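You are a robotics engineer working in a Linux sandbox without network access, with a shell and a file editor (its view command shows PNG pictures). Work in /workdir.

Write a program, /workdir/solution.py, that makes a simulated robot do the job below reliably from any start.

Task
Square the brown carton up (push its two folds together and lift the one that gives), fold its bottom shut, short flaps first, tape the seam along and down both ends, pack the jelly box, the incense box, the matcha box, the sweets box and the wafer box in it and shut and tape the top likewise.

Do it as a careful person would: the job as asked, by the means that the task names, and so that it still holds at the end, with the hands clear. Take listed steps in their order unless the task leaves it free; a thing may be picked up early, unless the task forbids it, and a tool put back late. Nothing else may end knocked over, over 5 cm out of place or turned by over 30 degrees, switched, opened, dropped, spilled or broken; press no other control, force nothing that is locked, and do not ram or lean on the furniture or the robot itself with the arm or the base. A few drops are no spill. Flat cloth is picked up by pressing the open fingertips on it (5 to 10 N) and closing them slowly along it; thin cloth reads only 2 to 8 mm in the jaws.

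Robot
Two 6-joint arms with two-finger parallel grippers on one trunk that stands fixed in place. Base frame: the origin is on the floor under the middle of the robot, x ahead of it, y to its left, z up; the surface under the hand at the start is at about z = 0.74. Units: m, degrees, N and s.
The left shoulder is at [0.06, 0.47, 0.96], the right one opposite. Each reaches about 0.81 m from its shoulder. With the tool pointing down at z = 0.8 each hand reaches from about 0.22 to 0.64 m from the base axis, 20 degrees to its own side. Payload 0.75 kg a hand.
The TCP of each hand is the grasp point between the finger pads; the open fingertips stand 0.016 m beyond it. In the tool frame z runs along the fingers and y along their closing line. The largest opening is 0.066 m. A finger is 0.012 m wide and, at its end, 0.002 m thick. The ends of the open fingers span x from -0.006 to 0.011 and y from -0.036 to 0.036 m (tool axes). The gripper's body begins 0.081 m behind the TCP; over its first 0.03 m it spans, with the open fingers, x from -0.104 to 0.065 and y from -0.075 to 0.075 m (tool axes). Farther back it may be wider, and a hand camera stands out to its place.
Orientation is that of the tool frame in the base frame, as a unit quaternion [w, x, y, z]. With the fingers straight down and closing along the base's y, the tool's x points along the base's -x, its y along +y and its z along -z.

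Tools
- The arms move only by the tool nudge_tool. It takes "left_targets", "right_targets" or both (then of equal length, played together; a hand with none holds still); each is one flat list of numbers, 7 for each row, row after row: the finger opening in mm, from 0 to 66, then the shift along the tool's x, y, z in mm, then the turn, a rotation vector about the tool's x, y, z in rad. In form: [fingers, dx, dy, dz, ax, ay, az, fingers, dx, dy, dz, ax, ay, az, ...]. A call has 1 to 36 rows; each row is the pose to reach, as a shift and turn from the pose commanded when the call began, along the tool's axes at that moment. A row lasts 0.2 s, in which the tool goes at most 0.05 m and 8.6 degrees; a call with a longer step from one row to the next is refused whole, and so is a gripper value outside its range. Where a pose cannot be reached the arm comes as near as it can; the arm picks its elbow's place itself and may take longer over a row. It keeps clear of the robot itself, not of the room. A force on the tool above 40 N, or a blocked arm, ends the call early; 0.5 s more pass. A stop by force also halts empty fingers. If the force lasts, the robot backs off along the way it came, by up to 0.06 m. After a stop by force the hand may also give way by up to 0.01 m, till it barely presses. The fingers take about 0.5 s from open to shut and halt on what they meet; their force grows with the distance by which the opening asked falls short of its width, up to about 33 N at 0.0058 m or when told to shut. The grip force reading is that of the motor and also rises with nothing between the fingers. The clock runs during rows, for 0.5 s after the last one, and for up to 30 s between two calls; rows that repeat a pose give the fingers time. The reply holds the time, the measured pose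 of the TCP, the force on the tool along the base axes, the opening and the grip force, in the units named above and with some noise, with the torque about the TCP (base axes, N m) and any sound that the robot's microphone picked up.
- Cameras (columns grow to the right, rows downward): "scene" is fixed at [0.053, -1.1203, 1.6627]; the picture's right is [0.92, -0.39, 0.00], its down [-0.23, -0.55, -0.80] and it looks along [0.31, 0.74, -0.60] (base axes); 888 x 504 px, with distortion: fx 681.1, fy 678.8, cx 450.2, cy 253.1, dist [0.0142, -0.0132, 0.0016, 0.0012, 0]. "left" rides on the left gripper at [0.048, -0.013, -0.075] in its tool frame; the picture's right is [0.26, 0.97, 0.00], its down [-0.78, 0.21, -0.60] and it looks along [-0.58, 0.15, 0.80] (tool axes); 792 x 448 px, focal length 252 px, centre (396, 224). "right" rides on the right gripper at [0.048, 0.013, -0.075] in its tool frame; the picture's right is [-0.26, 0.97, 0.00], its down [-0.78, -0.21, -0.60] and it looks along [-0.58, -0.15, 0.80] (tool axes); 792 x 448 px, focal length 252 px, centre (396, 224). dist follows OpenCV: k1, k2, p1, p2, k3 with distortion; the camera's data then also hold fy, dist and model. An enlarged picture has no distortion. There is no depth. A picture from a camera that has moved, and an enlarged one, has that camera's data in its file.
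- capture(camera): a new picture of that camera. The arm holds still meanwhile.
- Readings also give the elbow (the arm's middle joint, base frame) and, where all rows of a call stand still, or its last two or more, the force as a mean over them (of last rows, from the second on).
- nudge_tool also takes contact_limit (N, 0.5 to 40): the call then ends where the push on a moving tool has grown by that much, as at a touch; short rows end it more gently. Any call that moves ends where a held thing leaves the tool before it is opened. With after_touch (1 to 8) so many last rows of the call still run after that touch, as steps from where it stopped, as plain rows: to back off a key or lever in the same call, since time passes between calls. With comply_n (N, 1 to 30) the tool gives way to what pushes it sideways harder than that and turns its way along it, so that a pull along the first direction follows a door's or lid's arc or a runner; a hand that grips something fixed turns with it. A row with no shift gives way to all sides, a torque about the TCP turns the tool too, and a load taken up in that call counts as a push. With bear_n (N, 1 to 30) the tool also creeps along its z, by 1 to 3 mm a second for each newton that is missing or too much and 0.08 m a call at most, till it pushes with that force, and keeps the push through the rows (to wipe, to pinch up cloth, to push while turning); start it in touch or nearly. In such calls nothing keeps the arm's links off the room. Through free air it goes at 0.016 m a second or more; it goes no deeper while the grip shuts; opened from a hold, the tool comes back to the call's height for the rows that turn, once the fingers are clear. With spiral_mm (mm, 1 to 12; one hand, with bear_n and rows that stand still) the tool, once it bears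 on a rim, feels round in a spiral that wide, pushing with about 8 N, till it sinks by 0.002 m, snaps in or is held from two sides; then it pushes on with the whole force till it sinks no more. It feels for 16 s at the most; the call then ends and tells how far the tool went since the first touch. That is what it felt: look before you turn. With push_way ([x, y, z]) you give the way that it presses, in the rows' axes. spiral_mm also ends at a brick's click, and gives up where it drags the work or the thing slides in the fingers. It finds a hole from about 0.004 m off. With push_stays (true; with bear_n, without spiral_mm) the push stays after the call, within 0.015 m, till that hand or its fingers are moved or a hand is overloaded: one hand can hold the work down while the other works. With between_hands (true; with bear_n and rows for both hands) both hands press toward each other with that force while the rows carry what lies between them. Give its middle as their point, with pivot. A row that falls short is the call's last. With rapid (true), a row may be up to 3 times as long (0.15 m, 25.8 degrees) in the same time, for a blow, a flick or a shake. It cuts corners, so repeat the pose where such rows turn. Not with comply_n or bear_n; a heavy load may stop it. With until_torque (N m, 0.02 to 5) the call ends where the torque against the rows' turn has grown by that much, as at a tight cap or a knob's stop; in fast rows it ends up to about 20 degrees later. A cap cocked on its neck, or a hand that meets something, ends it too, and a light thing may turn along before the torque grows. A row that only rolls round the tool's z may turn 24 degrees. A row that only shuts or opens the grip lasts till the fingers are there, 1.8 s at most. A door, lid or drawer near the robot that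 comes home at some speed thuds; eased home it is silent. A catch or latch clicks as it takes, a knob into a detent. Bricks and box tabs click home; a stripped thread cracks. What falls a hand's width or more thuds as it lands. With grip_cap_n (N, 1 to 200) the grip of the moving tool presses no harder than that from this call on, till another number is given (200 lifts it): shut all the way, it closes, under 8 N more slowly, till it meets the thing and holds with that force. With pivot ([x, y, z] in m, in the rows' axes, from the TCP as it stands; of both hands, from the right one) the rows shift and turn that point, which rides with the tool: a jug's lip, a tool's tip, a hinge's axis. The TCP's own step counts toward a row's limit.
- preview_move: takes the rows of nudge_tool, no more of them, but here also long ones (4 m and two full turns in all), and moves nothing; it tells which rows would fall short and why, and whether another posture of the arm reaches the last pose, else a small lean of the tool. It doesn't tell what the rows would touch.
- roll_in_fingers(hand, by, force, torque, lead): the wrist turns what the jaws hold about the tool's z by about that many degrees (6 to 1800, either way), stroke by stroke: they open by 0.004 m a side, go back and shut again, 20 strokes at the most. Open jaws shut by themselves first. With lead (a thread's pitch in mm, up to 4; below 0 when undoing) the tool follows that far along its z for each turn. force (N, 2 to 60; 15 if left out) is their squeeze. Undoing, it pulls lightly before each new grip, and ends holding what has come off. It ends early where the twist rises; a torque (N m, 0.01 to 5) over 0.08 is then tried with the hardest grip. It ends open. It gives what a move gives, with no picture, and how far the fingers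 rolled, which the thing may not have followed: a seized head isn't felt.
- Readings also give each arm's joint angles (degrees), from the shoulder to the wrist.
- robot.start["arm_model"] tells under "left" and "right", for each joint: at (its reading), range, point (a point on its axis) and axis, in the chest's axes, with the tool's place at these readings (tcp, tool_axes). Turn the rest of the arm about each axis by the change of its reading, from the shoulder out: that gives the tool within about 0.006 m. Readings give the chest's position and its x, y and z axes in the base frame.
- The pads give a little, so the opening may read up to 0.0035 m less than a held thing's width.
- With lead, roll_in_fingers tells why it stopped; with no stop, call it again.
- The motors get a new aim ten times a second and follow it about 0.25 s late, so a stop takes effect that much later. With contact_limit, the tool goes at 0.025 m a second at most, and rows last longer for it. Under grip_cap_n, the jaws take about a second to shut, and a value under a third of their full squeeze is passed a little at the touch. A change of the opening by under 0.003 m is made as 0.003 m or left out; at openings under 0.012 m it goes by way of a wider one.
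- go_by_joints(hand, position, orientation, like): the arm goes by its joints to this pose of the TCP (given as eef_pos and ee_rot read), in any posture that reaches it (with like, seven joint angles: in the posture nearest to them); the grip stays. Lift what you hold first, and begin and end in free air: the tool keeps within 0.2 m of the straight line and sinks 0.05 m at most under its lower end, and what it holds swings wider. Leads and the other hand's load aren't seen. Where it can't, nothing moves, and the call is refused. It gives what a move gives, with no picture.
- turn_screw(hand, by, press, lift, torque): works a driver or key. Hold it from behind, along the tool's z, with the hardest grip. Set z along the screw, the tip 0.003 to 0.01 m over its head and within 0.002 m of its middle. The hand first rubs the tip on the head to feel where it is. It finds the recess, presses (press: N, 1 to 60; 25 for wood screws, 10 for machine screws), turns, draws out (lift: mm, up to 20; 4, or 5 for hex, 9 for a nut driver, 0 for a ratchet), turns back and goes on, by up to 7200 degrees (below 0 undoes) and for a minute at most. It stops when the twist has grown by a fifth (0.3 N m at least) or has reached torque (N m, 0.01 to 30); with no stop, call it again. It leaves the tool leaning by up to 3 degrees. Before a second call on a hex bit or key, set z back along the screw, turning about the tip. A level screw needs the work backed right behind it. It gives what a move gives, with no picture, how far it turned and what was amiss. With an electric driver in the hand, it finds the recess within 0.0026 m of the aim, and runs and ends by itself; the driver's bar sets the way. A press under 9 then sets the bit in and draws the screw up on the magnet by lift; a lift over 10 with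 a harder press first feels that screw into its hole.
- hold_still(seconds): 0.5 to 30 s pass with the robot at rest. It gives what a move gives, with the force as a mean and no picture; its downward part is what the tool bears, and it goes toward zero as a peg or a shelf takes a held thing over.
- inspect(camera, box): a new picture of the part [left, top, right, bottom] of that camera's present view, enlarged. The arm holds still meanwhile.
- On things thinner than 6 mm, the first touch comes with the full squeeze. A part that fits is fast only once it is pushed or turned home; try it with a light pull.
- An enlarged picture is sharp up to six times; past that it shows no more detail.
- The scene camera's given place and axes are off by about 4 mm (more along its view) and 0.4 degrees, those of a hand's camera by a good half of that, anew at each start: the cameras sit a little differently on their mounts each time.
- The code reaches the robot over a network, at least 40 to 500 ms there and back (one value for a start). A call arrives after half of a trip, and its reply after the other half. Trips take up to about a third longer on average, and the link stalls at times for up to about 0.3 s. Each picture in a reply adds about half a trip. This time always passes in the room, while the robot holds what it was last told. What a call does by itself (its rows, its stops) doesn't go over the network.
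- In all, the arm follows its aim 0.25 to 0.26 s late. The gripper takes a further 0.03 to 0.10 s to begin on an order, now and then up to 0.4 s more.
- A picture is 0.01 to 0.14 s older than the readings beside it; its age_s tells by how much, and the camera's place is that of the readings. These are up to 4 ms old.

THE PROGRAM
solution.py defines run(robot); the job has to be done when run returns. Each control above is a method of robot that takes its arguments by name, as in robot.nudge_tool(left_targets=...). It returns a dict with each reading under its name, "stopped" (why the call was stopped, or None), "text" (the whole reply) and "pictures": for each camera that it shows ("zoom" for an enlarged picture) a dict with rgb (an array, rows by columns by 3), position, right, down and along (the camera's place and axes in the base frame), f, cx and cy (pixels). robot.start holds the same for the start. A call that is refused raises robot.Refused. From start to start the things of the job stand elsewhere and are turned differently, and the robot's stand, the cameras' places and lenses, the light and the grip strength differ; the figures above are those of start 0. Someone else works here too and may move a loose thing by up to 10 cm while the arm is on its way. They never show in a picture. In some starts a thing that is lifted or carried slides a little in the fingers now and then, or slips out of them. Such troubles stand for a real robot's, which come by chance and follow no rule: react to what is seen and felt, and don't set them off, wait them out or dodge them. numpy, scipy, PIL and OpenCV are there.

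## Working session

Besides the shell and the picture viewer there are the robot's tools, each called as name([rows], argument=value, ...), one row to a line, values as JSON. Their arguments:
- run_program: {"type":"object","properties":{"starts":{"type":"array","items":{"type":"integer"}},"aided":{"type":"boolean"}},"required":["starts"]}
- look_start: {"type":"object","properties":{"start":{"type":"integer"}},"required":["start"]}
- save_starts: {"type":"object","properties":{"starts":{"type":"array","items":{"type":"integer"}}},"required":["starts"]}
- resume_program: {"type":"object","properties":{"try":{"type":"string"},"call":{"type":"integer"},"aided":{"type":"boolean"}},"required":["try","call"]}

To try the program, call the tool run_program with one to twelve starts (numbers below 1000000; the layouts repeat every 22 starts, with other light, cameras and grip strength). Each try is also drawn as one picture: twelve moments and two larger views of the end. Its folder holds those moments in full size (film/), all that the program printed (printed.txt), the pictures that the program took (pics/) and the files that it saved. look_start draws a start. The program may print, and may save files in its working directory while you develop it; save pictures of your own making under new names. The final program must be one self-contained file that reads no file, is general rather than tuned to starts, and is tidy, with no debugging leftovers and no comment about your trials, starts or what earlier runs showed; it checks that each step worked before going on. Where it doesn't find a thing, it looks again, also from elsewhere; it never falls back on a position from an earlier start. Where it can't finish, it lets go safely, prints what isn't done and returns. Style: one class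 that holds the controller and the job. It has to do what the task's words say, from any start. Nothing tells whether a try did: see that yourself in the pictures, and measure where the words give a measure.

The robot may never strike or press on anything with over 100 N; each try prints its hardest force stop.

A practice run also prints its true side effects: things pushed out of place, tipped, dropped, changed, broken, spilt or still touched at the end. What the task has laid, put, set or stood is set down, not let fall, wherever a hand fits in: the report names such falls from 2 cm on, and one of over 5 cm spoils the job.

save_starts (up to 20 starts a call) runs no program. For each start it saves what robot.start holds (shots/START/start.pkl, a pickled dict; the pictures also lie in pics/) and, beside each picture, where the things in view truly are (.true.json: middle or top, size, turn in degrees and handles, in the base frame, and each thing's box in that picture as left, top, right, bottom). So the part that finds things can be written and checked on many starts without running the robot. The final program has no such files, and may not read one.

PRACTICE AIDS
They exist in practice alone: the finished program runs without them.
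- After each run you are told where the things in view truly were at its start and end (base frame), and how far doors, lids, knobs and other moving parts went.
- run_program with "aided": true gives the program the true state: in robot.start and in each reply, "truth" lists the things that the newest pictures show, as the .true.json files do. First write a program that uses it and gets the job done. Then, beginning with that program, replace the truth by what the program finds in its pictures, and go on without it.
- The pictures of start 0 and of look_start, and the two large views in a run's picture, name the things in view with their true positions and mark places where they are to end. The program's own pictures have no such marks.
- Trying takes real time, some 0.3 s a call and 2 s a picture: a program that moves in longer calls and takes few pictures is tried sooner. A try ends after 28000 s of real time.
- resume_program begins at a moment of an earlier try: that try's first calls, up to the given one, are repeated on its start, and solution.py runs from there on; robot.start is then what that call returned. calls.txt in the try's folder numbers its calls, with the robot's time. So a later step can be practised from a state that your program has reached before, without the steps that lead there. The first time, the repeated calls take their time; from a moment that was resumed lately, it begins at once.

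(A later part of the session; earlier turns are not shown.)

```bash
cd /workdir; ls; ls runs | tail -20; wc -l src/*.py prog.py lab.py
```

```text
__pycache__
an1.py
an2.py
an3.py
an4.py
an5.py
build.sh
dev.py
dev2.py
dry.py
ed.py
flipw.py
lab.py
lay.py
lm.py
mont.py
pics
pk.py
pr.py
prog.py
reach.py
runs
shots
solution.py
src
start0
t.py
topv.py
tp.py
v
vw
066_start5
067_start0
067_start13
067_start5
068_start0
069_start0
070_start0
071_start0
072_start0
073_start0
074_start0
075_start0
076_start0
077_start0
078_start1
078_start2
078_start3
078_start4
078_start5
078_start6
   375 src/a_geometry.py
   304 src/a_vision.py
   418 src/b_control.py
   141 src/c_calibrate.py
   258 src/e_boxes.py
   183 src/f_square.py
   218 src/g_fold.py
   164 src/h_tape.py
   181 src/i_pack.py
    46 src/z_job.py
  2288 prog.py
   187 lab.py
  4763 total
```

```bash
cd /workdir; cat src/a_geometry.py
```

```text
"""Square up a carton, shut and tape its bottom, pack five boxes, shut and tape its top.

Lengths are in metres and angles in degrees. A pose is a 4 x 4 matrix in the base frame.
"""
import collections
import contextlib
import functools
import heapq
import itertools
import math
import re
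from types import SimpleNamespace

import cv2
import numpy as np
from scipy.ndimage import gaussian_filter1d
from scipy.optimize import least_squares
from scipy.spatial import cKDTree
from scipy.spatial.transform import Rotation

X, Y, Z = np.eye(3)
TABLE = 0.74


# ---------------------------------------------------------------- geometry

def vec(*values):
    return np.array(values, float)


def norm(v):
    return math.sqrt(np.dot(v, v))


def unit(v):
    return v / norm(v)


def cross(a, b):
    return vec(a[1] * b[2] - a[2] * b[1], a[2] * b[0] - a[0] * b[2], a[0] * b[1] - a[1] * b[0])


def sin(angle):
    return math.sin(math.radians(angle))


def cos(angle):
    return math.cos(math.radians(angle))


def wrap(angle, period=360):
    return (angle + period / 2) % period - period / 2


def heading(angle):
    return vec(cos(angle), sin(angle), 0)


def bearing(v):
    return math.degrees(math.atan2(v[1], v[0]))


def spin(rotation_vector):
    return cv2.Rodrigues(np.radians(rotation_vector))[0]


def spin_of(rotation):
    return np.degrees(cv2.Rodrigues(np.ascontiguousarray(rotation))[0].ravel())


def about_y(angle):
    c, s = cos(angle), sin(angle)
    return np.array([[c, 0, s], [0, 1, 0], [-s, 0, c]])


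def about_z(angle):
    c, s = cos(angle), sin(angle)
    return np.array([[c, -s, 0], [s, c, 0], [0, 0, 1]])


def axes(z, x):
    """The rotation with this z axis whose x axis is nearest to the given one."""
    z = unit(z)
    x = unit(x - z * (x @ z))
    return np.array([x, cross(z, x), z]).T


def leaning(side, tilt):
    """Fingers down, with the hand tilted toward the level direction on which its camera is."""
    return axes(-Z * cos(tilt) - side * sin(tilt), side * cos(tilt) - Z * sin(tilt))


def pose(position, rotation=np.eye(3)):
    result = np.eye(4)
    result[:3, :3], result[:3, 3] = rotation, position
    return result


def level(x, y, yaw, z=TABLE):
    return pose((x, y, z), about_z(yaw))


def inverse(frame):
    return pose(-frame[:3, 3] @ frame[:3, :3], frame[:3, :3].T)


def apply(frame, points):
    return points @ frame[:3, :3].T + frame[:3, 3]


def shifted(frame, shift):
    return pose(frame[:3, 3] + shift, frame[:3, :3])


def tips_at(point, rotation, beyond=0.014):
    """The tool pose that has the finger tips at this point."""
    return pose(point - rotation[:, 2] * beyond, rotation)


def offset(a, b):
    """The shift and the turn from pose a to pose b, along the axes of a."""
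    return (b[:3, 3] - a[:3, 3]) @ a[:3, :3], spin_of(a[:3, :3].T @ b[:3, :3])


def between(a, b, count):
    """So many evenly spaced poses after a, ending with b."""
    shift, turn = offset(a, b)
    return [a @ pose(shift * k / count, spin(turn * k / count)) for k in range(1, count + 1)]


def steps(a, b, shift_step, turn_step):
    shift, turn = offset(a, b)
    return max(1, math.ceil(max(norm(shift) / shift_step, norm(turn) / turn_step) - 1e-6))


def filled(way):
    """The way with poses put in, so that they lie close together."""
    return way[:1] + [tool for a, b in zip(way, way[1:])
                      for tool in between(a, b, steps(a, b, 0.02, 7))]


# ---------------------------------------------------------------- the arms

HANDS = ('left', 'right')
OTHER = {'left': 'right', 'right': 'left'}
SIDE = {'left': -1, 'right': 1}
SHOULDER = {'left': vec(0.06, 0.47, 0.96), 'right': vec(0.06, -0.47, 0.96)}
UPPER_ARM, FOREARM, HAND_LENGTH = vec(0.0596, 0, 0.3), 0.3, 0.1998
LOWER_LIMITS = vec(-175, -104, 2, -178, -105, -178)
UPPER_LIMITS = vec(175, 70, 178, 178, 126, 178)
JOINT_FRICTION = vec(0.13, 0.8, 0.38, 0.12, 0.18, 0.2)
HOME = vec(0, -25, 115, 0, 85, 0)
ASIDE = vec(70, -25, 115, 0, 85, 0)
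WIDE = 0.066
HAND_POINTS = np.array([(x, side * y, z) for side in (1, -1) for x, y, z in (
    (0, 36, 16), (-104, 26, -95), (-104, 26, -130), (22, 75, -78), (-22, 75, -110), (65, 27, -80),
    (-35, 35, -220), (35, 35, -220))]) / 1000


def links(hand, joints):
    """The frames of the upper arm, the forearm and the tool."""
    side = SIDE[hand]
    upper = about_z(side * joints[0]) @ about_y(joints[1])
    fore = upper @ about_y(joints[2])
    tool = fore @ about_z(side * joints[3]) @ about_y(joints[4]) @ about_z(side * joints[5])
    elbow = SHOULDER[hand] + upper @ UPPER_ARM
    tcp = elbow + fore[:, 2] * FOREARM + tool[:, 2] * HAND_LENGTH
    return pose(SHOULDER[hand], upper), pose(elbow, fore), pose(tcp, tool)


def solve(hand, tool):
    """Both postures of the wrist for a tool pose, or none if it is too far away."""
    side, upper = SIDE[hand], norm(UPPER_ARM)
    wrist = tool[:3, 3] - tool[:3, 2] * HAND_LENGTH - SHOULDER[hand]
    c = (wrist @ wrist - upper ** 2 - FOREARM ** 2) / (2 * upper * FOREARM)
    if abs(c) > 1:
        return []
    bend, crank = math.degrees(math.acos(c)), bearing(UPPER_ARM[::-2])
    waist = bearing(wrist)
    shoulder = (bearing((wrist[2], norm(wrist[:2]))) - crank
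                - bearing((upper + FOREARM * c, FOREARM * sin(bend))))
    m = (about_z(waist) @ about_y(shoulder + bend + crank)).T @ tool[:3, :3]
    roll, pitch = bearing(m[:2, 2]), bearing((m[2, 2], norm(m[:2, 2])))
    twist = bearing((-m[2, 0], m[2, 1]))
    return [vec(side * waist, shoulder, bend + crank, wrap(side * roll + half), sign * pitch,
                wrap(side * twist + half)) for sign, half in ((1, 0), (-1, 180))]


def slack(hand, joints):
    """How far a posture is from the joints' ends and the robot's body; 2 mm count as a degree."""
    x, y, z = apply(links(hand, joints)[2], HAND_POINTS).T
    radius = np.hypot(x - SHOULDER[hand][0], y - SHOULDER[hand][1])
    room = min(np.maximum(x - 0.18, z - 0.842).min(), np.maximum(radius - 0.12, z - 1.0).min(),
               radius[-4:].mean() - 0.13)
    return min((joints - LOWER_LIMITS).min(), (UPPER_LIMITS - joints).min(), joints[2] - 25,
               172 - joints[2], room * 500)


def sag(hand, joints):
    """How far each joint gives under the arm's own weight."""
    upper, fore, tool = (frame[:3, :3] for frame in links(hand, joints))
    side, weight = SIDE[hand], tool[:, 2] - 0.17 * tool[:, 0]
    loads = ((upper[:, 1], 0.2 * weight + 0.65 * fore[:, 2] + 0.95 * upper @ unit(UPPER_ARM)),
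             (upper[:, 1], 0.1 * weight + 0.38 * fore[:, 2]),
             (side * fore[:, 2], 0.43 * weight),
             (fore @ about_z(side * joints[3])[:, 1], 0.22 * weight),
             (side * tool[:, 2], 0.3 * weight))
    return vec(0, *(cross(lever, -Z) @ axis for axis, lever in loads))


def lattice(near, far, counts):
    """Points that fill the solid between two rectangles (z, x0, x1, y0, y1), given in mm."""
    layers = np.linspace(near, far, counts[2]) / 1000
    return np.array([(x, y, z) for z, x0, x1, y0, y1 in layers
                     for x in np.linspace(x0, x1, counts[0])
                     for y in np.linspace(y0, y1, counts[1])])


@functools.lru_cache(None)
def hand_hulls(hand, opening):
    """The convex pieces of a hand in its tool frame: fingers, rail, bracket, camera, wrist."""
    gap, camera = opening * 500, 13 * SIDE[hand]
    finger = lattice((16, -3, 9, gap, gap + 2.5), (-58, -29, 29, gap + 7, gap + 33), (2, 2, 8))
    root = lattice((-58, -29, 29, gap + 7, gap + 33), (-80, -29, 29, gap + 7, gap + 41), (2, 2, 2))
    return [finger, finger * (1, -1, 1), root, root * (1, -1, 1),
            lattice((-78, -22, 22, -75, 75), (-110, -22, 22, -75, 75), (2, 7, 2)),
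            lattice((-95, -104, -20, -26, 26), (-130, -104, -20, -26, 26), (4, 2, 2)),
            lattice((-72, 42, 65, camera - 14, camera + 14), (-110, 20, 65, -27, 27), (2, 2, 2)),
            lattice((-110, -35, 35, -35, 35), (-220, -35, 35, -35, 35), (2, 2, 4))]


UPPER_ARM_HULL = lattice((0, -35, 35, -45, 45), (330, -35, 90, -45, 45), (2, 2, 8))
FOREARM_HULL = lattice((0, -35, 35, -45, 45), (300, -30, 30, -35, 35), (2, 2, 8))


# ---------------------------------------------------------------- the things
# A shape is a list of parts. A part is a block, or a disc if it is round, around its pose.

def part(frame, size, colour=None, round_=False):
    return SimpleNamespace(pose=frame, size=tuple(size), colour=colour, round=round_)


def placed(frame, shape):
    return [part(frame @ p.pose, p.size, p.colour, p.round) for p in shape]


def outline_points(shape, count=2):
    grid = np.array(list(itertools.product(np.linspace(-0.5, 0.5, count), repeat=3)))
    return np.concatenate([apply(p.pose, grid * p.size) for p in shape])


def envelope(frame, shape):
    """The smallest block along the axes of the frame that holds the shape."""
    points = apply(inverse(frame), outline_points(shape))
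    low, high = points.min(0), points.max(0)
    return part(frame @ pose((low + high) / 2), high - low)


def distance(points, shape):
    """How far the nearest of the points is outside the shape."""
    return min((float((np.abs(apply(inverse(p.pose), points)) - np.divide(p.size, 2)).max(1).min())
                for p in shape), default=1.0)


LENGTH, WIDTH, BOARD, FLAP = 0.22, 0.15, 0.0035, 0.076
LONG_HINGE, SHORT_HINGE = 0.0505, 0.0465
FLAT, FOLDED = 2.0, 35.0
CORNERS = (FLAT, 20, 35, 50, 65, 80, 90, 100)
ON_FLAPS, UPRIGHT = TABLE + LONG_HINGE + FLAP, TABLE + 0.0525
BENCH = {ON_FLAPS: vec(0.36, -0.04, -90), UPRIGHT: vec(0.353, -0.002, -90)}
FLAPS = ('near', 'right', 'far', 'left')


def carton_shape(corner=90.0, flaps=(0,) * 8):
    """The carton around its middle: x along it, z toward the first four flaps.

    The walls go round from the one at -y; corner is the angle between the first two.
    A flap's angle is 0 when it goes straight on from its wall and 90 when it is shut.
    """
    slant = heading(corner) * WIDTH / 2
    folds = [a * X * LENGTH / 2 + b * slant for a, b in ((-1, -1), (1, -1), (1, 1), (-1, 1))]
    walls, lids = [], [[], []]
    for k in range(4):
        start, end = folds[k], folds[(k + 1) % 4]
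        along, length = unit(end - start), norm(end - start)
        inward, hinge = cross(Z, along), SHORT_HINGE if k % 2 else LONG_HINGE
        middle = (start + end) / 2
        walls.append(part(pose(middle - inward * BOARD / 2, axes(inward, along)),
                          (length, 2 * hinge, BOARD), 'carton'))
        for end_index, up in enumerate((Z, -Z)):
            angle = flaps[4 * end_index + k]
            out, face = up * cos(angle) + inward * sin(angle), inward * cos(angle) - up * sin(angle)
            centre = middle + up * hinge + out * FLAP / 2 - face * BOARD / 2
            lids[end_index].append(part(pose(centre, axes(face, along)),
                                        (length - 0.007, FLAP, BOARD), 'carton'))
    return walls + lids[0] + lids[1]


def lying(x, y, yaw, corner):
    """The carton's frame when it lies on its first wall, whose middle is at x, y."""
    slant = heading(corner) * WIDTH / 2
    return level(x, y, yaw) @ pose((slant[0], 0, slant[1] + BOARD), axes(-Y, X))


def lying_carton(values):
    """The lying carton for x, y, yaw and, unless it is flat, its corner angle."""
    corner = values[3] if len(values) > 3 else FLAT
    return placed(lying(*values[:3], corner), carton_shape(corner))


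def standing_carton(height, values):
    """The standing carton for x, y, yaw, its corner angle and the angles of its upper flaps."""
    lower = (0 if height == ON_FLAPS else 90,) * 4
    return placed(level(*values[:3], height), carton_shape(values[3], (*values[4:], *lower)))


BOXES = {'jelly': (0.110, 0.042, 0.032), 'incense': (0.100, 0.038, 0.028),
         'matcha': (0.075, 0.050, 0.038), 'sweets': (0.070, 0.048, 0.032),
         'wafer': (0.085, 0.050, 0.036)}
SLOTS = {name: vec(0.298 + 0.068 * k, 0.21, 90)
         for k, name in enumerate(('sweets', 'jelly', 'matcha', 'incense', 'wafer'))}

# For each box, how far along the carton it ends up, and how high above the floor.
PACKING = {'wafer': (-0.085, 0), 'matcha': (0.085, 0), 'jelly': (0.027, 0), 'incense': (-0.027, 0),
           'sweets': (0, 0.031)}
FLOOR = TABLE + 0.0085


def box_shape(name, size):
    """A box around its middle, with its label round the middle of its length."""
    return [part(pose(X * size[0] * place), (size[0] * share, *size[1:]), colour) for
            place, share, colour in ((0, 0.62, 'label'), (-0.405, 0.19, name), (0.405, 0.19, name))]


def lying_box(name, size, values, base=TABLE):
    return placed(level(*values, base + size[2] / 2), box_shape(name, size))


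# The tape gun around the middle of its handle: x toward its nose, y toward its roll.
GUN_HEIGHT = 0.029
ROLLER = vec(0.235, -0.034, 0)
GUN = [part(pose((0.001, 0, 0)), (0.122, 0.02, 0.029), 'red'),
       part(pose((0.1296, 0.026, 0)), (0.107, 0.107, 0.05), 'tape', True),
       part(pose((0.1296, 0.026, 0)), (0.071, 0.071, 0.051), 'red', True)]
GUN_GRIP = pose((0.035, 0, -0.004), axes(X * cos(44) - Z * sin(44), Z))
GUN_IN_HAND = vec(-0.016, 0, -0.032, 37.5)
GUN_NOSE = [part(pose((0.2, -0.025, 0)), (0.095, 0.045, 0.056))]


# Where the roller is sent, in mm along the seam and above it, and how far the gun's nose dips.
TAPE_PATH = {
    'approach': ((150, 35, 75), (135, -50, 85)),
    'first end': ((125, -50, 85), (95, -50, 85), (95, -40, 85), (97, -25, 85), (100, -5, 85),
                  (108, 11, 85), (90, 9, 80), (30, 9, 72)),
    'seam': ((-40, 9, 58), (-105, 9, 42)),
    'second end': ((-105, 1, 18), (-118, -3, 18), (-126, -3, 18), (-124, 1, 18), (-120, 5, 18),
                   (-116, 7, 18), (-112, 9, 18), (-108, 10, 18), (-104, 10, 18), (-102, 5, 18),
                   (-102, -5, 18), (-102, -15, 18), (-103, -35, 23), (-107, -43, 28)),
    'cut': ((-107, -43, 36), (-107, -43, 46)),
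    'leave': ((-155, -45, 45), (-175, -40, 42), (-175, 50, 45), (-100, 125, 45))}


def lying_gun(values):
    return placed(level(*values, TABLE + GUN_HEIGHT), GUN)


def held_gun(values):
    """The gun's frame in the tool's, for x, y, z and its pitch."""
    return pose(values[:3], about_y(values[3]) @ axes(X, Z))


def standing_card(values):
    """The instruction card, which leans back from its foot at x, y."""
    return [part(level(*values) @ pose((0, 0, 0), about_y(30)) @ pose((0.01, 0, 0.152)),
                 (0.02, 0.42, 0.304), 'label')]
```

```bash
cd /workdir; cat src/b_control.py
```

```text
class Packer:
    """The controller of both arms and their cameras, and the job."""

    def __init__(self, robot):
        self.robot = robot
        self.reply = robot.start
        self.random = np.random.default_rng(0)
        self.things, self.boxes = {}, {}
        self.flats, self.gauge = [], []
        self.lying = self.standing = self.carton = self.height = None
        self.taped = False
        self.gun_home = self.gun_place = None
        self.gun_in_hand = held_gun(GUN_IN_HAND)
        self.scene_error = np.eye(4)
        self.tints = {camera: np.zeros((0, 2)) for camera in HANDS + ('scene',)}
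        self.arms = {}
        for hand in HANDS:
            joints, camera = self.read_joints(hand), robot.start['pictures'][hand]
            self.arms[hand] = SimpleNamespace(
                joints=joints, rub=np.zeros(6), command=self.read_tool(hand), exact=False,
                opening=WIDE, load=[], errors=np.zeros(18),
                mount=inverse(self.read_tool(hand)) @ camera_frame(camera))

    # ------------------------------------------------------------ readings and kinematics

    def read_joints(self, hand):
        return np.delete(vec(*self.reply[hand + '_joint angles']), 2)

    def read_tool(self, hand):
        rotation = Rotation.from_quat(np.roll(self.reply[hand + '_ee_rot'], -1)).as_matrix()
        return pose(self.reply[hand + '_eef_pos'], rotation)

    def read_opening(self, hand):
        return self.reply[hand + '_opening']

    @staticmethod
    def base_error(hand, errors):
        return pose(SHOULDER[hand] + errors[9:12], spin(errors[6:9])) @ pose(-SHOULDER[hand])

    def true_tool(self, hand, joints, errors=None):
        """Where the tool truly is when the joints read like this."""
        errors = self.arms[hand].errors if errors is None else errors
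        return self.base_error(hand, errors) @ links(hand, joints + errors[:6])[2]

    def aim(self, hand):
        return self.true_tool(hand, self.arms[hand].joints)

    def tool(self, hand):
        joints = self.read_joints(hand)
        return self.true_tool(hand, joints) @ inverse(links(hand, joints)[2]) @ self.read_tool(hand)

    def postures(self, hand, tool):
        errors = self.arms[hand].errors
        return [joints - errors[:6]
                for joints in solve(hand, inverse(self.base_error(hand, errors)) @ tool)]

    def trace(self, hand, joints, poses):
        """The postures that follow the poses from this one on, or None where there is a break."""
        path, least = [], min(slack(hand, joints) - 0.5, 0)
        for tool in poses:
            options = self.postures(hand, tool)
            if not options:
                return None
            nearest = min(options, key=lambda option: np.abs(option - joints).max())
            if np.abs(nearest - joints).max() > 70 or slack(hand, nearest) < least:
                return None
            joints = nearest
            path.append(joints)
        return path

    def entry(self, hand, way):
        """The slack along a way of poses and the posture in which it is best begun."""
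        options = []
        for joints in self.postures(hand, way[0]):
            path = self.trace(hand, joints, filled(way))
            if path:
                least = min(min(slack(hand, q), abs(q[4])) for q in path)
                travel = np.abs(joints - self.arms[hand].joints).max()
                options.append((min(least, 12) - travel / 60, least, joints))
        return max(options, key=lambda option: option[0])[1:] if options else (-1, None)

    # ------------------------------------------------------------ motion

    def call(self, control, **arguments):
        try:
            reply = getattr(self.robot, control)(**arguments)
        except self.robot.Refused as refusal:
            raise RuntimeError(f'{control} was refused: {refusal}') from refusal
        if 'left_eef_pos' in reply:
            self.reply = reply
        return reply

    def wait(self, seconds):
        self.call('hold_still', seconds=seconds)

    @staticmethod
    def command_for(hand, joints, rub):
        """The posture to ask for, so that the soft joints come to rest in the given one."""
        return joints - sag(hand, joints) + rub * JOINT_FRICTION

    def lose_track(self, hand):
        """After a stop the robot holds the measured pose instead of the one asked for."""
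        arm = self.arms[hand]
        arm.joints, arm.command, arm.exact = self.read_joints(hand), self.read_tool(hand), False

    def jump(self, hand, joints):
        """Go to a posture by the joints, which also ties the commanded pose down again."""
        arm = self.arms[hand]
        rub = np.clip(arm.rub + (joints - arm.joints) / 0.15, -1, 1)
        asked = self.command_for(hand, joints, rub)
        command = links(hand, asked)[2]
        reply = self.call('go_by_joints', hand=hand, position=command[:3, 3].tolist(),
                          orientation=np.roll(Rotation.from_matrix(command[:3, :3]).as_quat(),
                                              1).tolist(),
                          like=np.insert(asked, 2, 0).tolist())
        if reply['stopped']:
            self.lose_track(hand)
            raise RuntimeError(f'the {hand} arm was stopped: {reply["stopped"]}')
        arm.joints, arm.rub, arm.command, arm.exact = joints, rub, command, True

    def play(self, paths, **options):
        """Run through equally long lists of postures, a row of 0.2 s for each."""
        last = {hand: (self.arms[hand].joints, self.arms[hand].command) for hand in paths}
        rubs = {hand: self.arms[hand].rub for hand in paths}
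        begin, rows = {hand: last[hand][1] for hand in paths}, []
        for postures in zip(*paths.values()):
            commands = {}
            for hand, joints in zip(paths, postures):
                rubs[hand] = np.clip(rubs[hand] + (joints - last[hand][0]) / 0.15, -1, 1)
                commands[hand] = links(hand, self.command_for(hand, joints, rubs[hand]))[2]
            count = max(steps(last[hand][1], commands[hand], 0.048, 8.3) for hand in paths)
            rows += zip(*(between(last[hand][1], commands[hand], count) for hand in paths))
            last = {hand: (joints, commands[hand]) for hand, joints in zip(paths, postures)}
        while rows:
            done = self.send(begin, rows[:36], options)
            begin, rows = dict(zip(paths, rows[done - 1])), rows[done:]
        for hand in paths:
            arm = self.arms[hand]
            (arm.joints, arm.command), arm.rub = last[hand], rubs[hand]

    def send(self, begin, rows, options):
        """Send rows of poses for the hands that are commanded to begin, and tell how many ran."""
        targets = {hand + '_targets': [
            float(value) for shift, turn in (offset(begin[hand], tool) for tool in poses)
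            for value in (self.arms[hand].opening * 1000, *shift * 1000, *np.radians(turn))]
            for hand, poses in zip(begin, zip(*rows))}
        reply = self.call('nudge_tool', **targets, **options)
        if not reply['stopped'] and 'out of reach' not in reply['text']:
            return len(rows)
        short = re.search(r'row (\d+):[^;]*; short by ([\d.]+) m and ([\d.]+) deg', reply['text'])
        if reply['stopped'] or not short or float(short[2]) > 0.006 or float(short[3]) > 5:
            for hand in begin:
                self.lose_track(hand)
            raise RuntimeError(f'a move was cut short: {reply["stopped"] or "out of reach"}')
        for hand in begin:
            self.arms[hand].exact = False
        return min(int(short[1]), len(rows), key=lambda count: sum(
            steps(tool, self.read_tool(hand), 0.002, 1) for hand, tool in zip(begin, rows[count - 1])))

    def follow(self, ways, speed=0.12, turn=30, hold=0):
        """Move the hands together in straight lines through their lists of poses."""
        ways = {hand: [self.aim(hand)] + list(way) for hand, way in ways.items()}
        counts = np.max([[steps(a, b, speed * 0.2, turn * 0.2) for a, b in zip(way, way[1:])]
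                         for way in ways.values()], axis=0)
        paths = {}
        for hand, way in ways.items():
            poses = [tool for a, b, count in zip(way, way[1:], counts)
                     for tool in between(a, b, count)]
            path = self.trace(hand, self.arms[hand].joints, poses)
            if path is None:
                raise RuntimeError(f'the {hand} hand cannot reach {way[-1][:3, 3].round(3)}')
            paths[hand] = path + path[-1:] * hold
        self.play(paths)

    def move(self, hand, *way, **options):
        self.follow({hand: way}, **options)

    def shift(self, hand, by, **options):
        self.move(hand, shifted(self.aim(hand), by), **options)

    def grip(self, hand, opening, **options):
        self.arms[hand].opening = opening
        self.play({hand: [self.arms[hand].joints] * 3}, **options)
        return self.read_opening(hand)

    # ------------------------------------------------------------ ways through free air

    def hulls(self, hand, joints, opening):
        upper, fore, _ = links(hand, joints)
        tool = self.true_tool(hand, joints)
        return ([apply(upper, UPPER_ARM_HULL), apply(fore, FOREARM_HULL)]
                + [apply(tool, hull) for hull in hand_hulls(hand, round(opening, 3))])

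    def arm_points(self, hand, joints, opening=None):
        arm = self.arms[hand]
        load = placed(self.true_tool(hand, joints), arm.load)
        return np.concatenate(self.hulls(hand, joints, arm.opening if opening is None else opening)
                              + [outline_points([p], 4) for p in load])

    def obstacles(self, *ignored):
        return [p for name, shape in self.things.items() if name not in ignored for p in shape]

    def room_for(self, hand, opening=None, ignored=(), alone=False):
        """A function that tells how much room the arm has in a posture."""
        other = cKDTree(self.arm_points(OTHER[hand], HOME if alone else self.arms[OTHER[hand]].joints))
        obstacles = self.obstacles(*ignored)

        def room(joints):
            points = self.arm_points(hand, joints, opening)
            return min(points[:, 2].min() - TABLE, distance(points, obstacles),
                       other.query(points, distance_upper_bound=0.1)[0].min() - 0.025,
                       slack(hand, joints) / 250)
        return room

    def is_open(self, hand, way, opening, ignored=(), least=0.002):
        """Whether the hand can follow the way with room to spare, once the other is at home."""
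        if not all(self.postures(hand, tool) for tool in way):
            return False
        spare, joints = self.entry(hand, way)
        room = self.room_for(hand, opening, ignored, alone=True)
        return spare > 1 and all(room(q) >= least
                                 for q in reversed(self.trace(hand, joints, filled(way))))

    def joint_line(self, hand, a, b):
        """Postures from a to b, close enough for one row each."""
        count = math.ceil(max(np.abs(b - a)[3:].max() / 8, np.abs(b - a)[:3].sum() / 6, 1))
        return list(np.linspace(a, b, count + 1)[1:])

    def route(self, hand, goal):
        """The corners of a short way to the goal posture that touches nothing."""
        start, room = self.arms[hand].joints, self.room_for(hand)
        ends = [(self.true_tool(hand, joints), room(joints)) for joints in (start, goal)]

        def is_free(joints):
            place = self.true_tool(hand, joints)[:3, 3]
            return room(joints) >= min(0.02, *(has - 0.003 + 0.15 * norm(place - tool[:3, 3])
                                               for tool, has in ends))

        nodes = [start, goal]
        for joints, (tool, _) in zip((start, goal), ends):
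            inward = unit((SHOULDER[hand] - tool[:3, 3]) * (1, 1, 0))
            for by in (0.06 * Z, 0.14 * Z, 0.1 * Z + 0.08 * inward, 0.22 * Z + 0.15 * inward,
                       -0.08 * tool[:3, 2]):
                nodes += self.trace(hand, joints, [shifted(tool, by)]) or []
            nodes += [np.r_[joints[0], HOME[1:3], joints[3:]], np.r_[HOME[:3], joints[3:]]]
        nodes += [start + (goal - start) * self.random.uniform()
                  + self.random.normal((0, -20, 0, 0, 0, 0), 20) for _ in range(25)]
        nodes[2:] = [joints for joints in nodes[2:] if abs(joints[4]) > 12]
        queue, reached = [(0.0, 0.0, (0,))], set()
        weights = vec(1, 1, 1, 0.5, 0.6, 0.3)
        while queue:
            _, cost, trail = heapq.heappop(queue)
            here = nodes[trail[-1]]
            if trail[-1] in reached or len(trail) > 1 and not all(
                    map(is_free, reversed(self.joint_line(hand, nodes[trail[-2]], here)))):
                continue
            if trail[-1] == 1:
                return [nodes[k] for k in trail]
            reached.add(trail[-1])
            for k in set(range(len(nodes))) - reached:
                further = cost + norm((nodes[k] - here) * weights) + 5
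                heapq.heappush(queue, (further + norm((goal - nodes[k]) * weights), further,
                                       trail + (k,)))
        raise RuntimeError(f'there is no free way for the {hand} arm')

    def travel(self, hand, goal, opening=None):
        """Go through free air to a posture, by another way if the robot balks at the first."""
        arm = self.arms[hand]
        arm.opening = arm.opening if opening is None else opening
        for last in (False, False, True):
            try:
                return self.run_route(hand, self.route(hand, goal))
            except RuntimeError:
                if last or self.reply['stopped']:
                    raise
        return None

    def run_route(self, hand, corners):
        """Follow the corners by rows, but by the joints where the wrist is straight."""
        arm, path = self.arms[hand], []
        straight = abs(arm.joints[4]) < 9
        for a, b in zip(corners, corners[1:]):
            for joints in self.joint_line(hand, a, b):
                if abs(joints[4]) < 9 and path:
                    self.play({hand: path})
                    path = []
                if abs(joints[4]) < 9:
                    straight = True
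                elif straight:
                    self.jump(hand, joints)
                    straight = False
                else:
                    path.append(joints)
        if path:
            self.play({hand: path + corners[-1:]})
        if straight or np.abs(self.read_joints(hand) - corners[-1]).max() > 8:
            self.jump(hand, corners[-1])
        elif not arm.exact:
            with contextlib.suppress(RuntimeError):
                self.jump(hand, corners[-1])
        if not arm.load and abs(self.read_opening(hand) - arm.opening) > 0.004:
            self.grip(hand, arm.opening)

    def enter(self, ways, opening=None):
        """Bring each hand to the first pose of its way, in a posture that can follow the way."""
        postures = {hand: self.entry(hand, way)[1] for hand, way in ways.items()}
        for hand, joints in postures.items():
            if joints is None:
                raise RuntimeError(f'the way from {ways[hand][0][:3, 3].round(3)} is out of '
                                   f'reach for the {hand} hand')
        for hand, joints in postures.items():
            self.travel(hand, joints, opening)

    def go_home(self, *hands, posture=HOME):
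        for hand in hands:
            if np.abs(self.arms[hand].joints - posture).max() > 1:
                self.travel(hand, posture)

    def withdraw(self, hand):
        """Take a hand back and up, away from what it may touch."""
        tool = self.aim(hand)
        back, inward = -tool[:3, 2], unit((SHOULDER[hand] - tool[:3, 3]) * (1, 1, 0))
        for by in (0.08 * unit(back + Z), 0.08 * unit(back + Z + inward), 0.05 * Z, 0.04 * back):
            if self.trace(hand, self.arms[hand].joints, between(tool, shifted(tool, by), 4)):
                return self.shift(hand, by, speed=0.08)
        return None

    def let_go(self, hand):
        """Set down what a hand holds, where it is, and open the fingers."""
        arm = self.arms[hand]
        if arm.load and self.read_opening(hand) > 0.01:
            lowest = outline_points(placed(self.aim(hand), arm.load))[:, 2].min()
            room = max(distance(self.aim(hand)[None, :3, 3] * (1, 1, 0) + TABLE * Z, self.obstacles()), 0)
            with contextlib.suppress(RuntimeError):
                self.shift(hand, (room > 0) * min(TABLE - lowest, 0) * Z, speed=0.05)
        arm.load = []
        self.grip(hand, min(self.read_opening(hand) + 0.016, WIDE), grip_cap_n=200)

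    def recover(self, trouble):
        """Let go of all but the tape gun, and take both hands away from the work."""
        print('Trouble:', trouble)
        for hand in HANDS:
            with contextlib.suppress(RuntimeError):
                if hand == 'left' or not self.has_gun():
                    self.let_go(hand)
        for hand in HANDS:
            with contextlib.suppress(RuntimeError):
                if self.room_for(hand)(self.arms[hand].joints) < 0.015:
                    self.withdraw(hand)

    # ------------------------------------------------------------ cameras

    def true_camera(self, hand, joints, given, errors=None):
        """Where a hand's camera truly is, from the place that the robot gives for it."""
        errors = self.arms[hand].errors if errors is None else errors
        return (self.true_tool(hand, joints, errors) @ inverse(links(hand, joints)[2]) @ given
                @ pose(errors[15:], spin(errors[12:15])))

    def picture(self, camera):
        """A new picture, with the camera's true place and the arms masked out."""
        shot = self.call('capture', camera=camera)['pictures'][camera]
        view = SimpleNamespace(
            name=camera, given=camera_frame(shot), pose=camera_frame(shot), rgb=shot['rgb'],
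            focal=vec(shot['f'], shot.get('fy', shot['f'])), centre=vec(shot['cx'], shot['cy']),
            dist=shot.get('dist'))
        if camera in HANDS:
            view.joints = self.read_joints(camera)
            view.pose = self.true_camera(camera, view.joints, view.given)
        else:
            view.pose = self.scene_error @ view.given
        hulls = []
        for hand in HANDS:
            pieces = self.hulls(hand, self.read_joints(hand), max(self.read_opening(hand), 0))
            hulls += pieces[:6] if hand == camera else pieces
        develop(view, hulls)
        if len(self.tints[camera]) < 4000:
            self.tints[camera] = np.r_[self.tints[camera], table_tints(view, self.obstacles('room'))]
        view.table = commonest(self.tints[camera])
        return view

    def viewpoints(self, hand, target, way, pitch, reach, spread=1.0, count=60):
        """Free postures in which the camera looks at the target, each with its distance from
        the wish to look toward the bearing way, down by pitch and from so far away."""
        mount, room, found = self.arms[hand].mount, self.room_for(hand), []
        sight = axes(vec(0, -0.48, 1), X)
        for _ in range(count * 30):
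            miss = self.random.normal(0, spread, 3)
            down = np.clip(pitch + 8 * miss[1], 30, 89)
            ray = heading(way + 15 * miss[0]) * cos(down) - Z * sin(down)
            eye = target - ray * reach * (1 + 0.07 * miss[2])
            camera = pose(eye, axes(ray, heading(self.random.uniform(0, 360))) @ sight.T)
            found += [(norm(miss), joints) for joints in self.postures(hand, camera @ inverse(mount))
                      if abs(joints[4]) > 15 and slack(hand, joints) > 6 and room(joints) > 0.024]
            if len(found) >= count:
                break
        return found

    def look(self, hand, target, way, pitch, reach, spread=1.0):
        """Take a picture of the target with a hand's camera."""
        arm = self.arms[hand]
        options = (self.viewpoints(hand, target, way, pitch, reach, spread)
                   or self.viewpoints(hand, target, way, pitch, reach * 1.3, 3.0))
        if not options:
            raise RuntimeError(f'the {hand} hand finds no place from which to look')
        _, joints = min(options, key=lambda o: o[0] / spread + np.abs(o[1] - arm.joints).max() / 60)
        self.travel(hand, joints, None if arm.load else WIDE)
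        return self.picture(hand)

    def overviews(self, *targets):
        """Pictures of the table from ever other places, each hand at home before the next."""
        self.go_home(*HANDS, posture=ASIDE)
        yield self.picture('scene')
        for target in targets:
            for hand in sorted(HANDS, key=lambda hand: norm(target - SHOULDER[hand])):
                self.go_home(OTHER[hand])
                yield self.look(hand, target, bearing(target - SHOULDER[hand]), 60, 0.45, 1.5)
```

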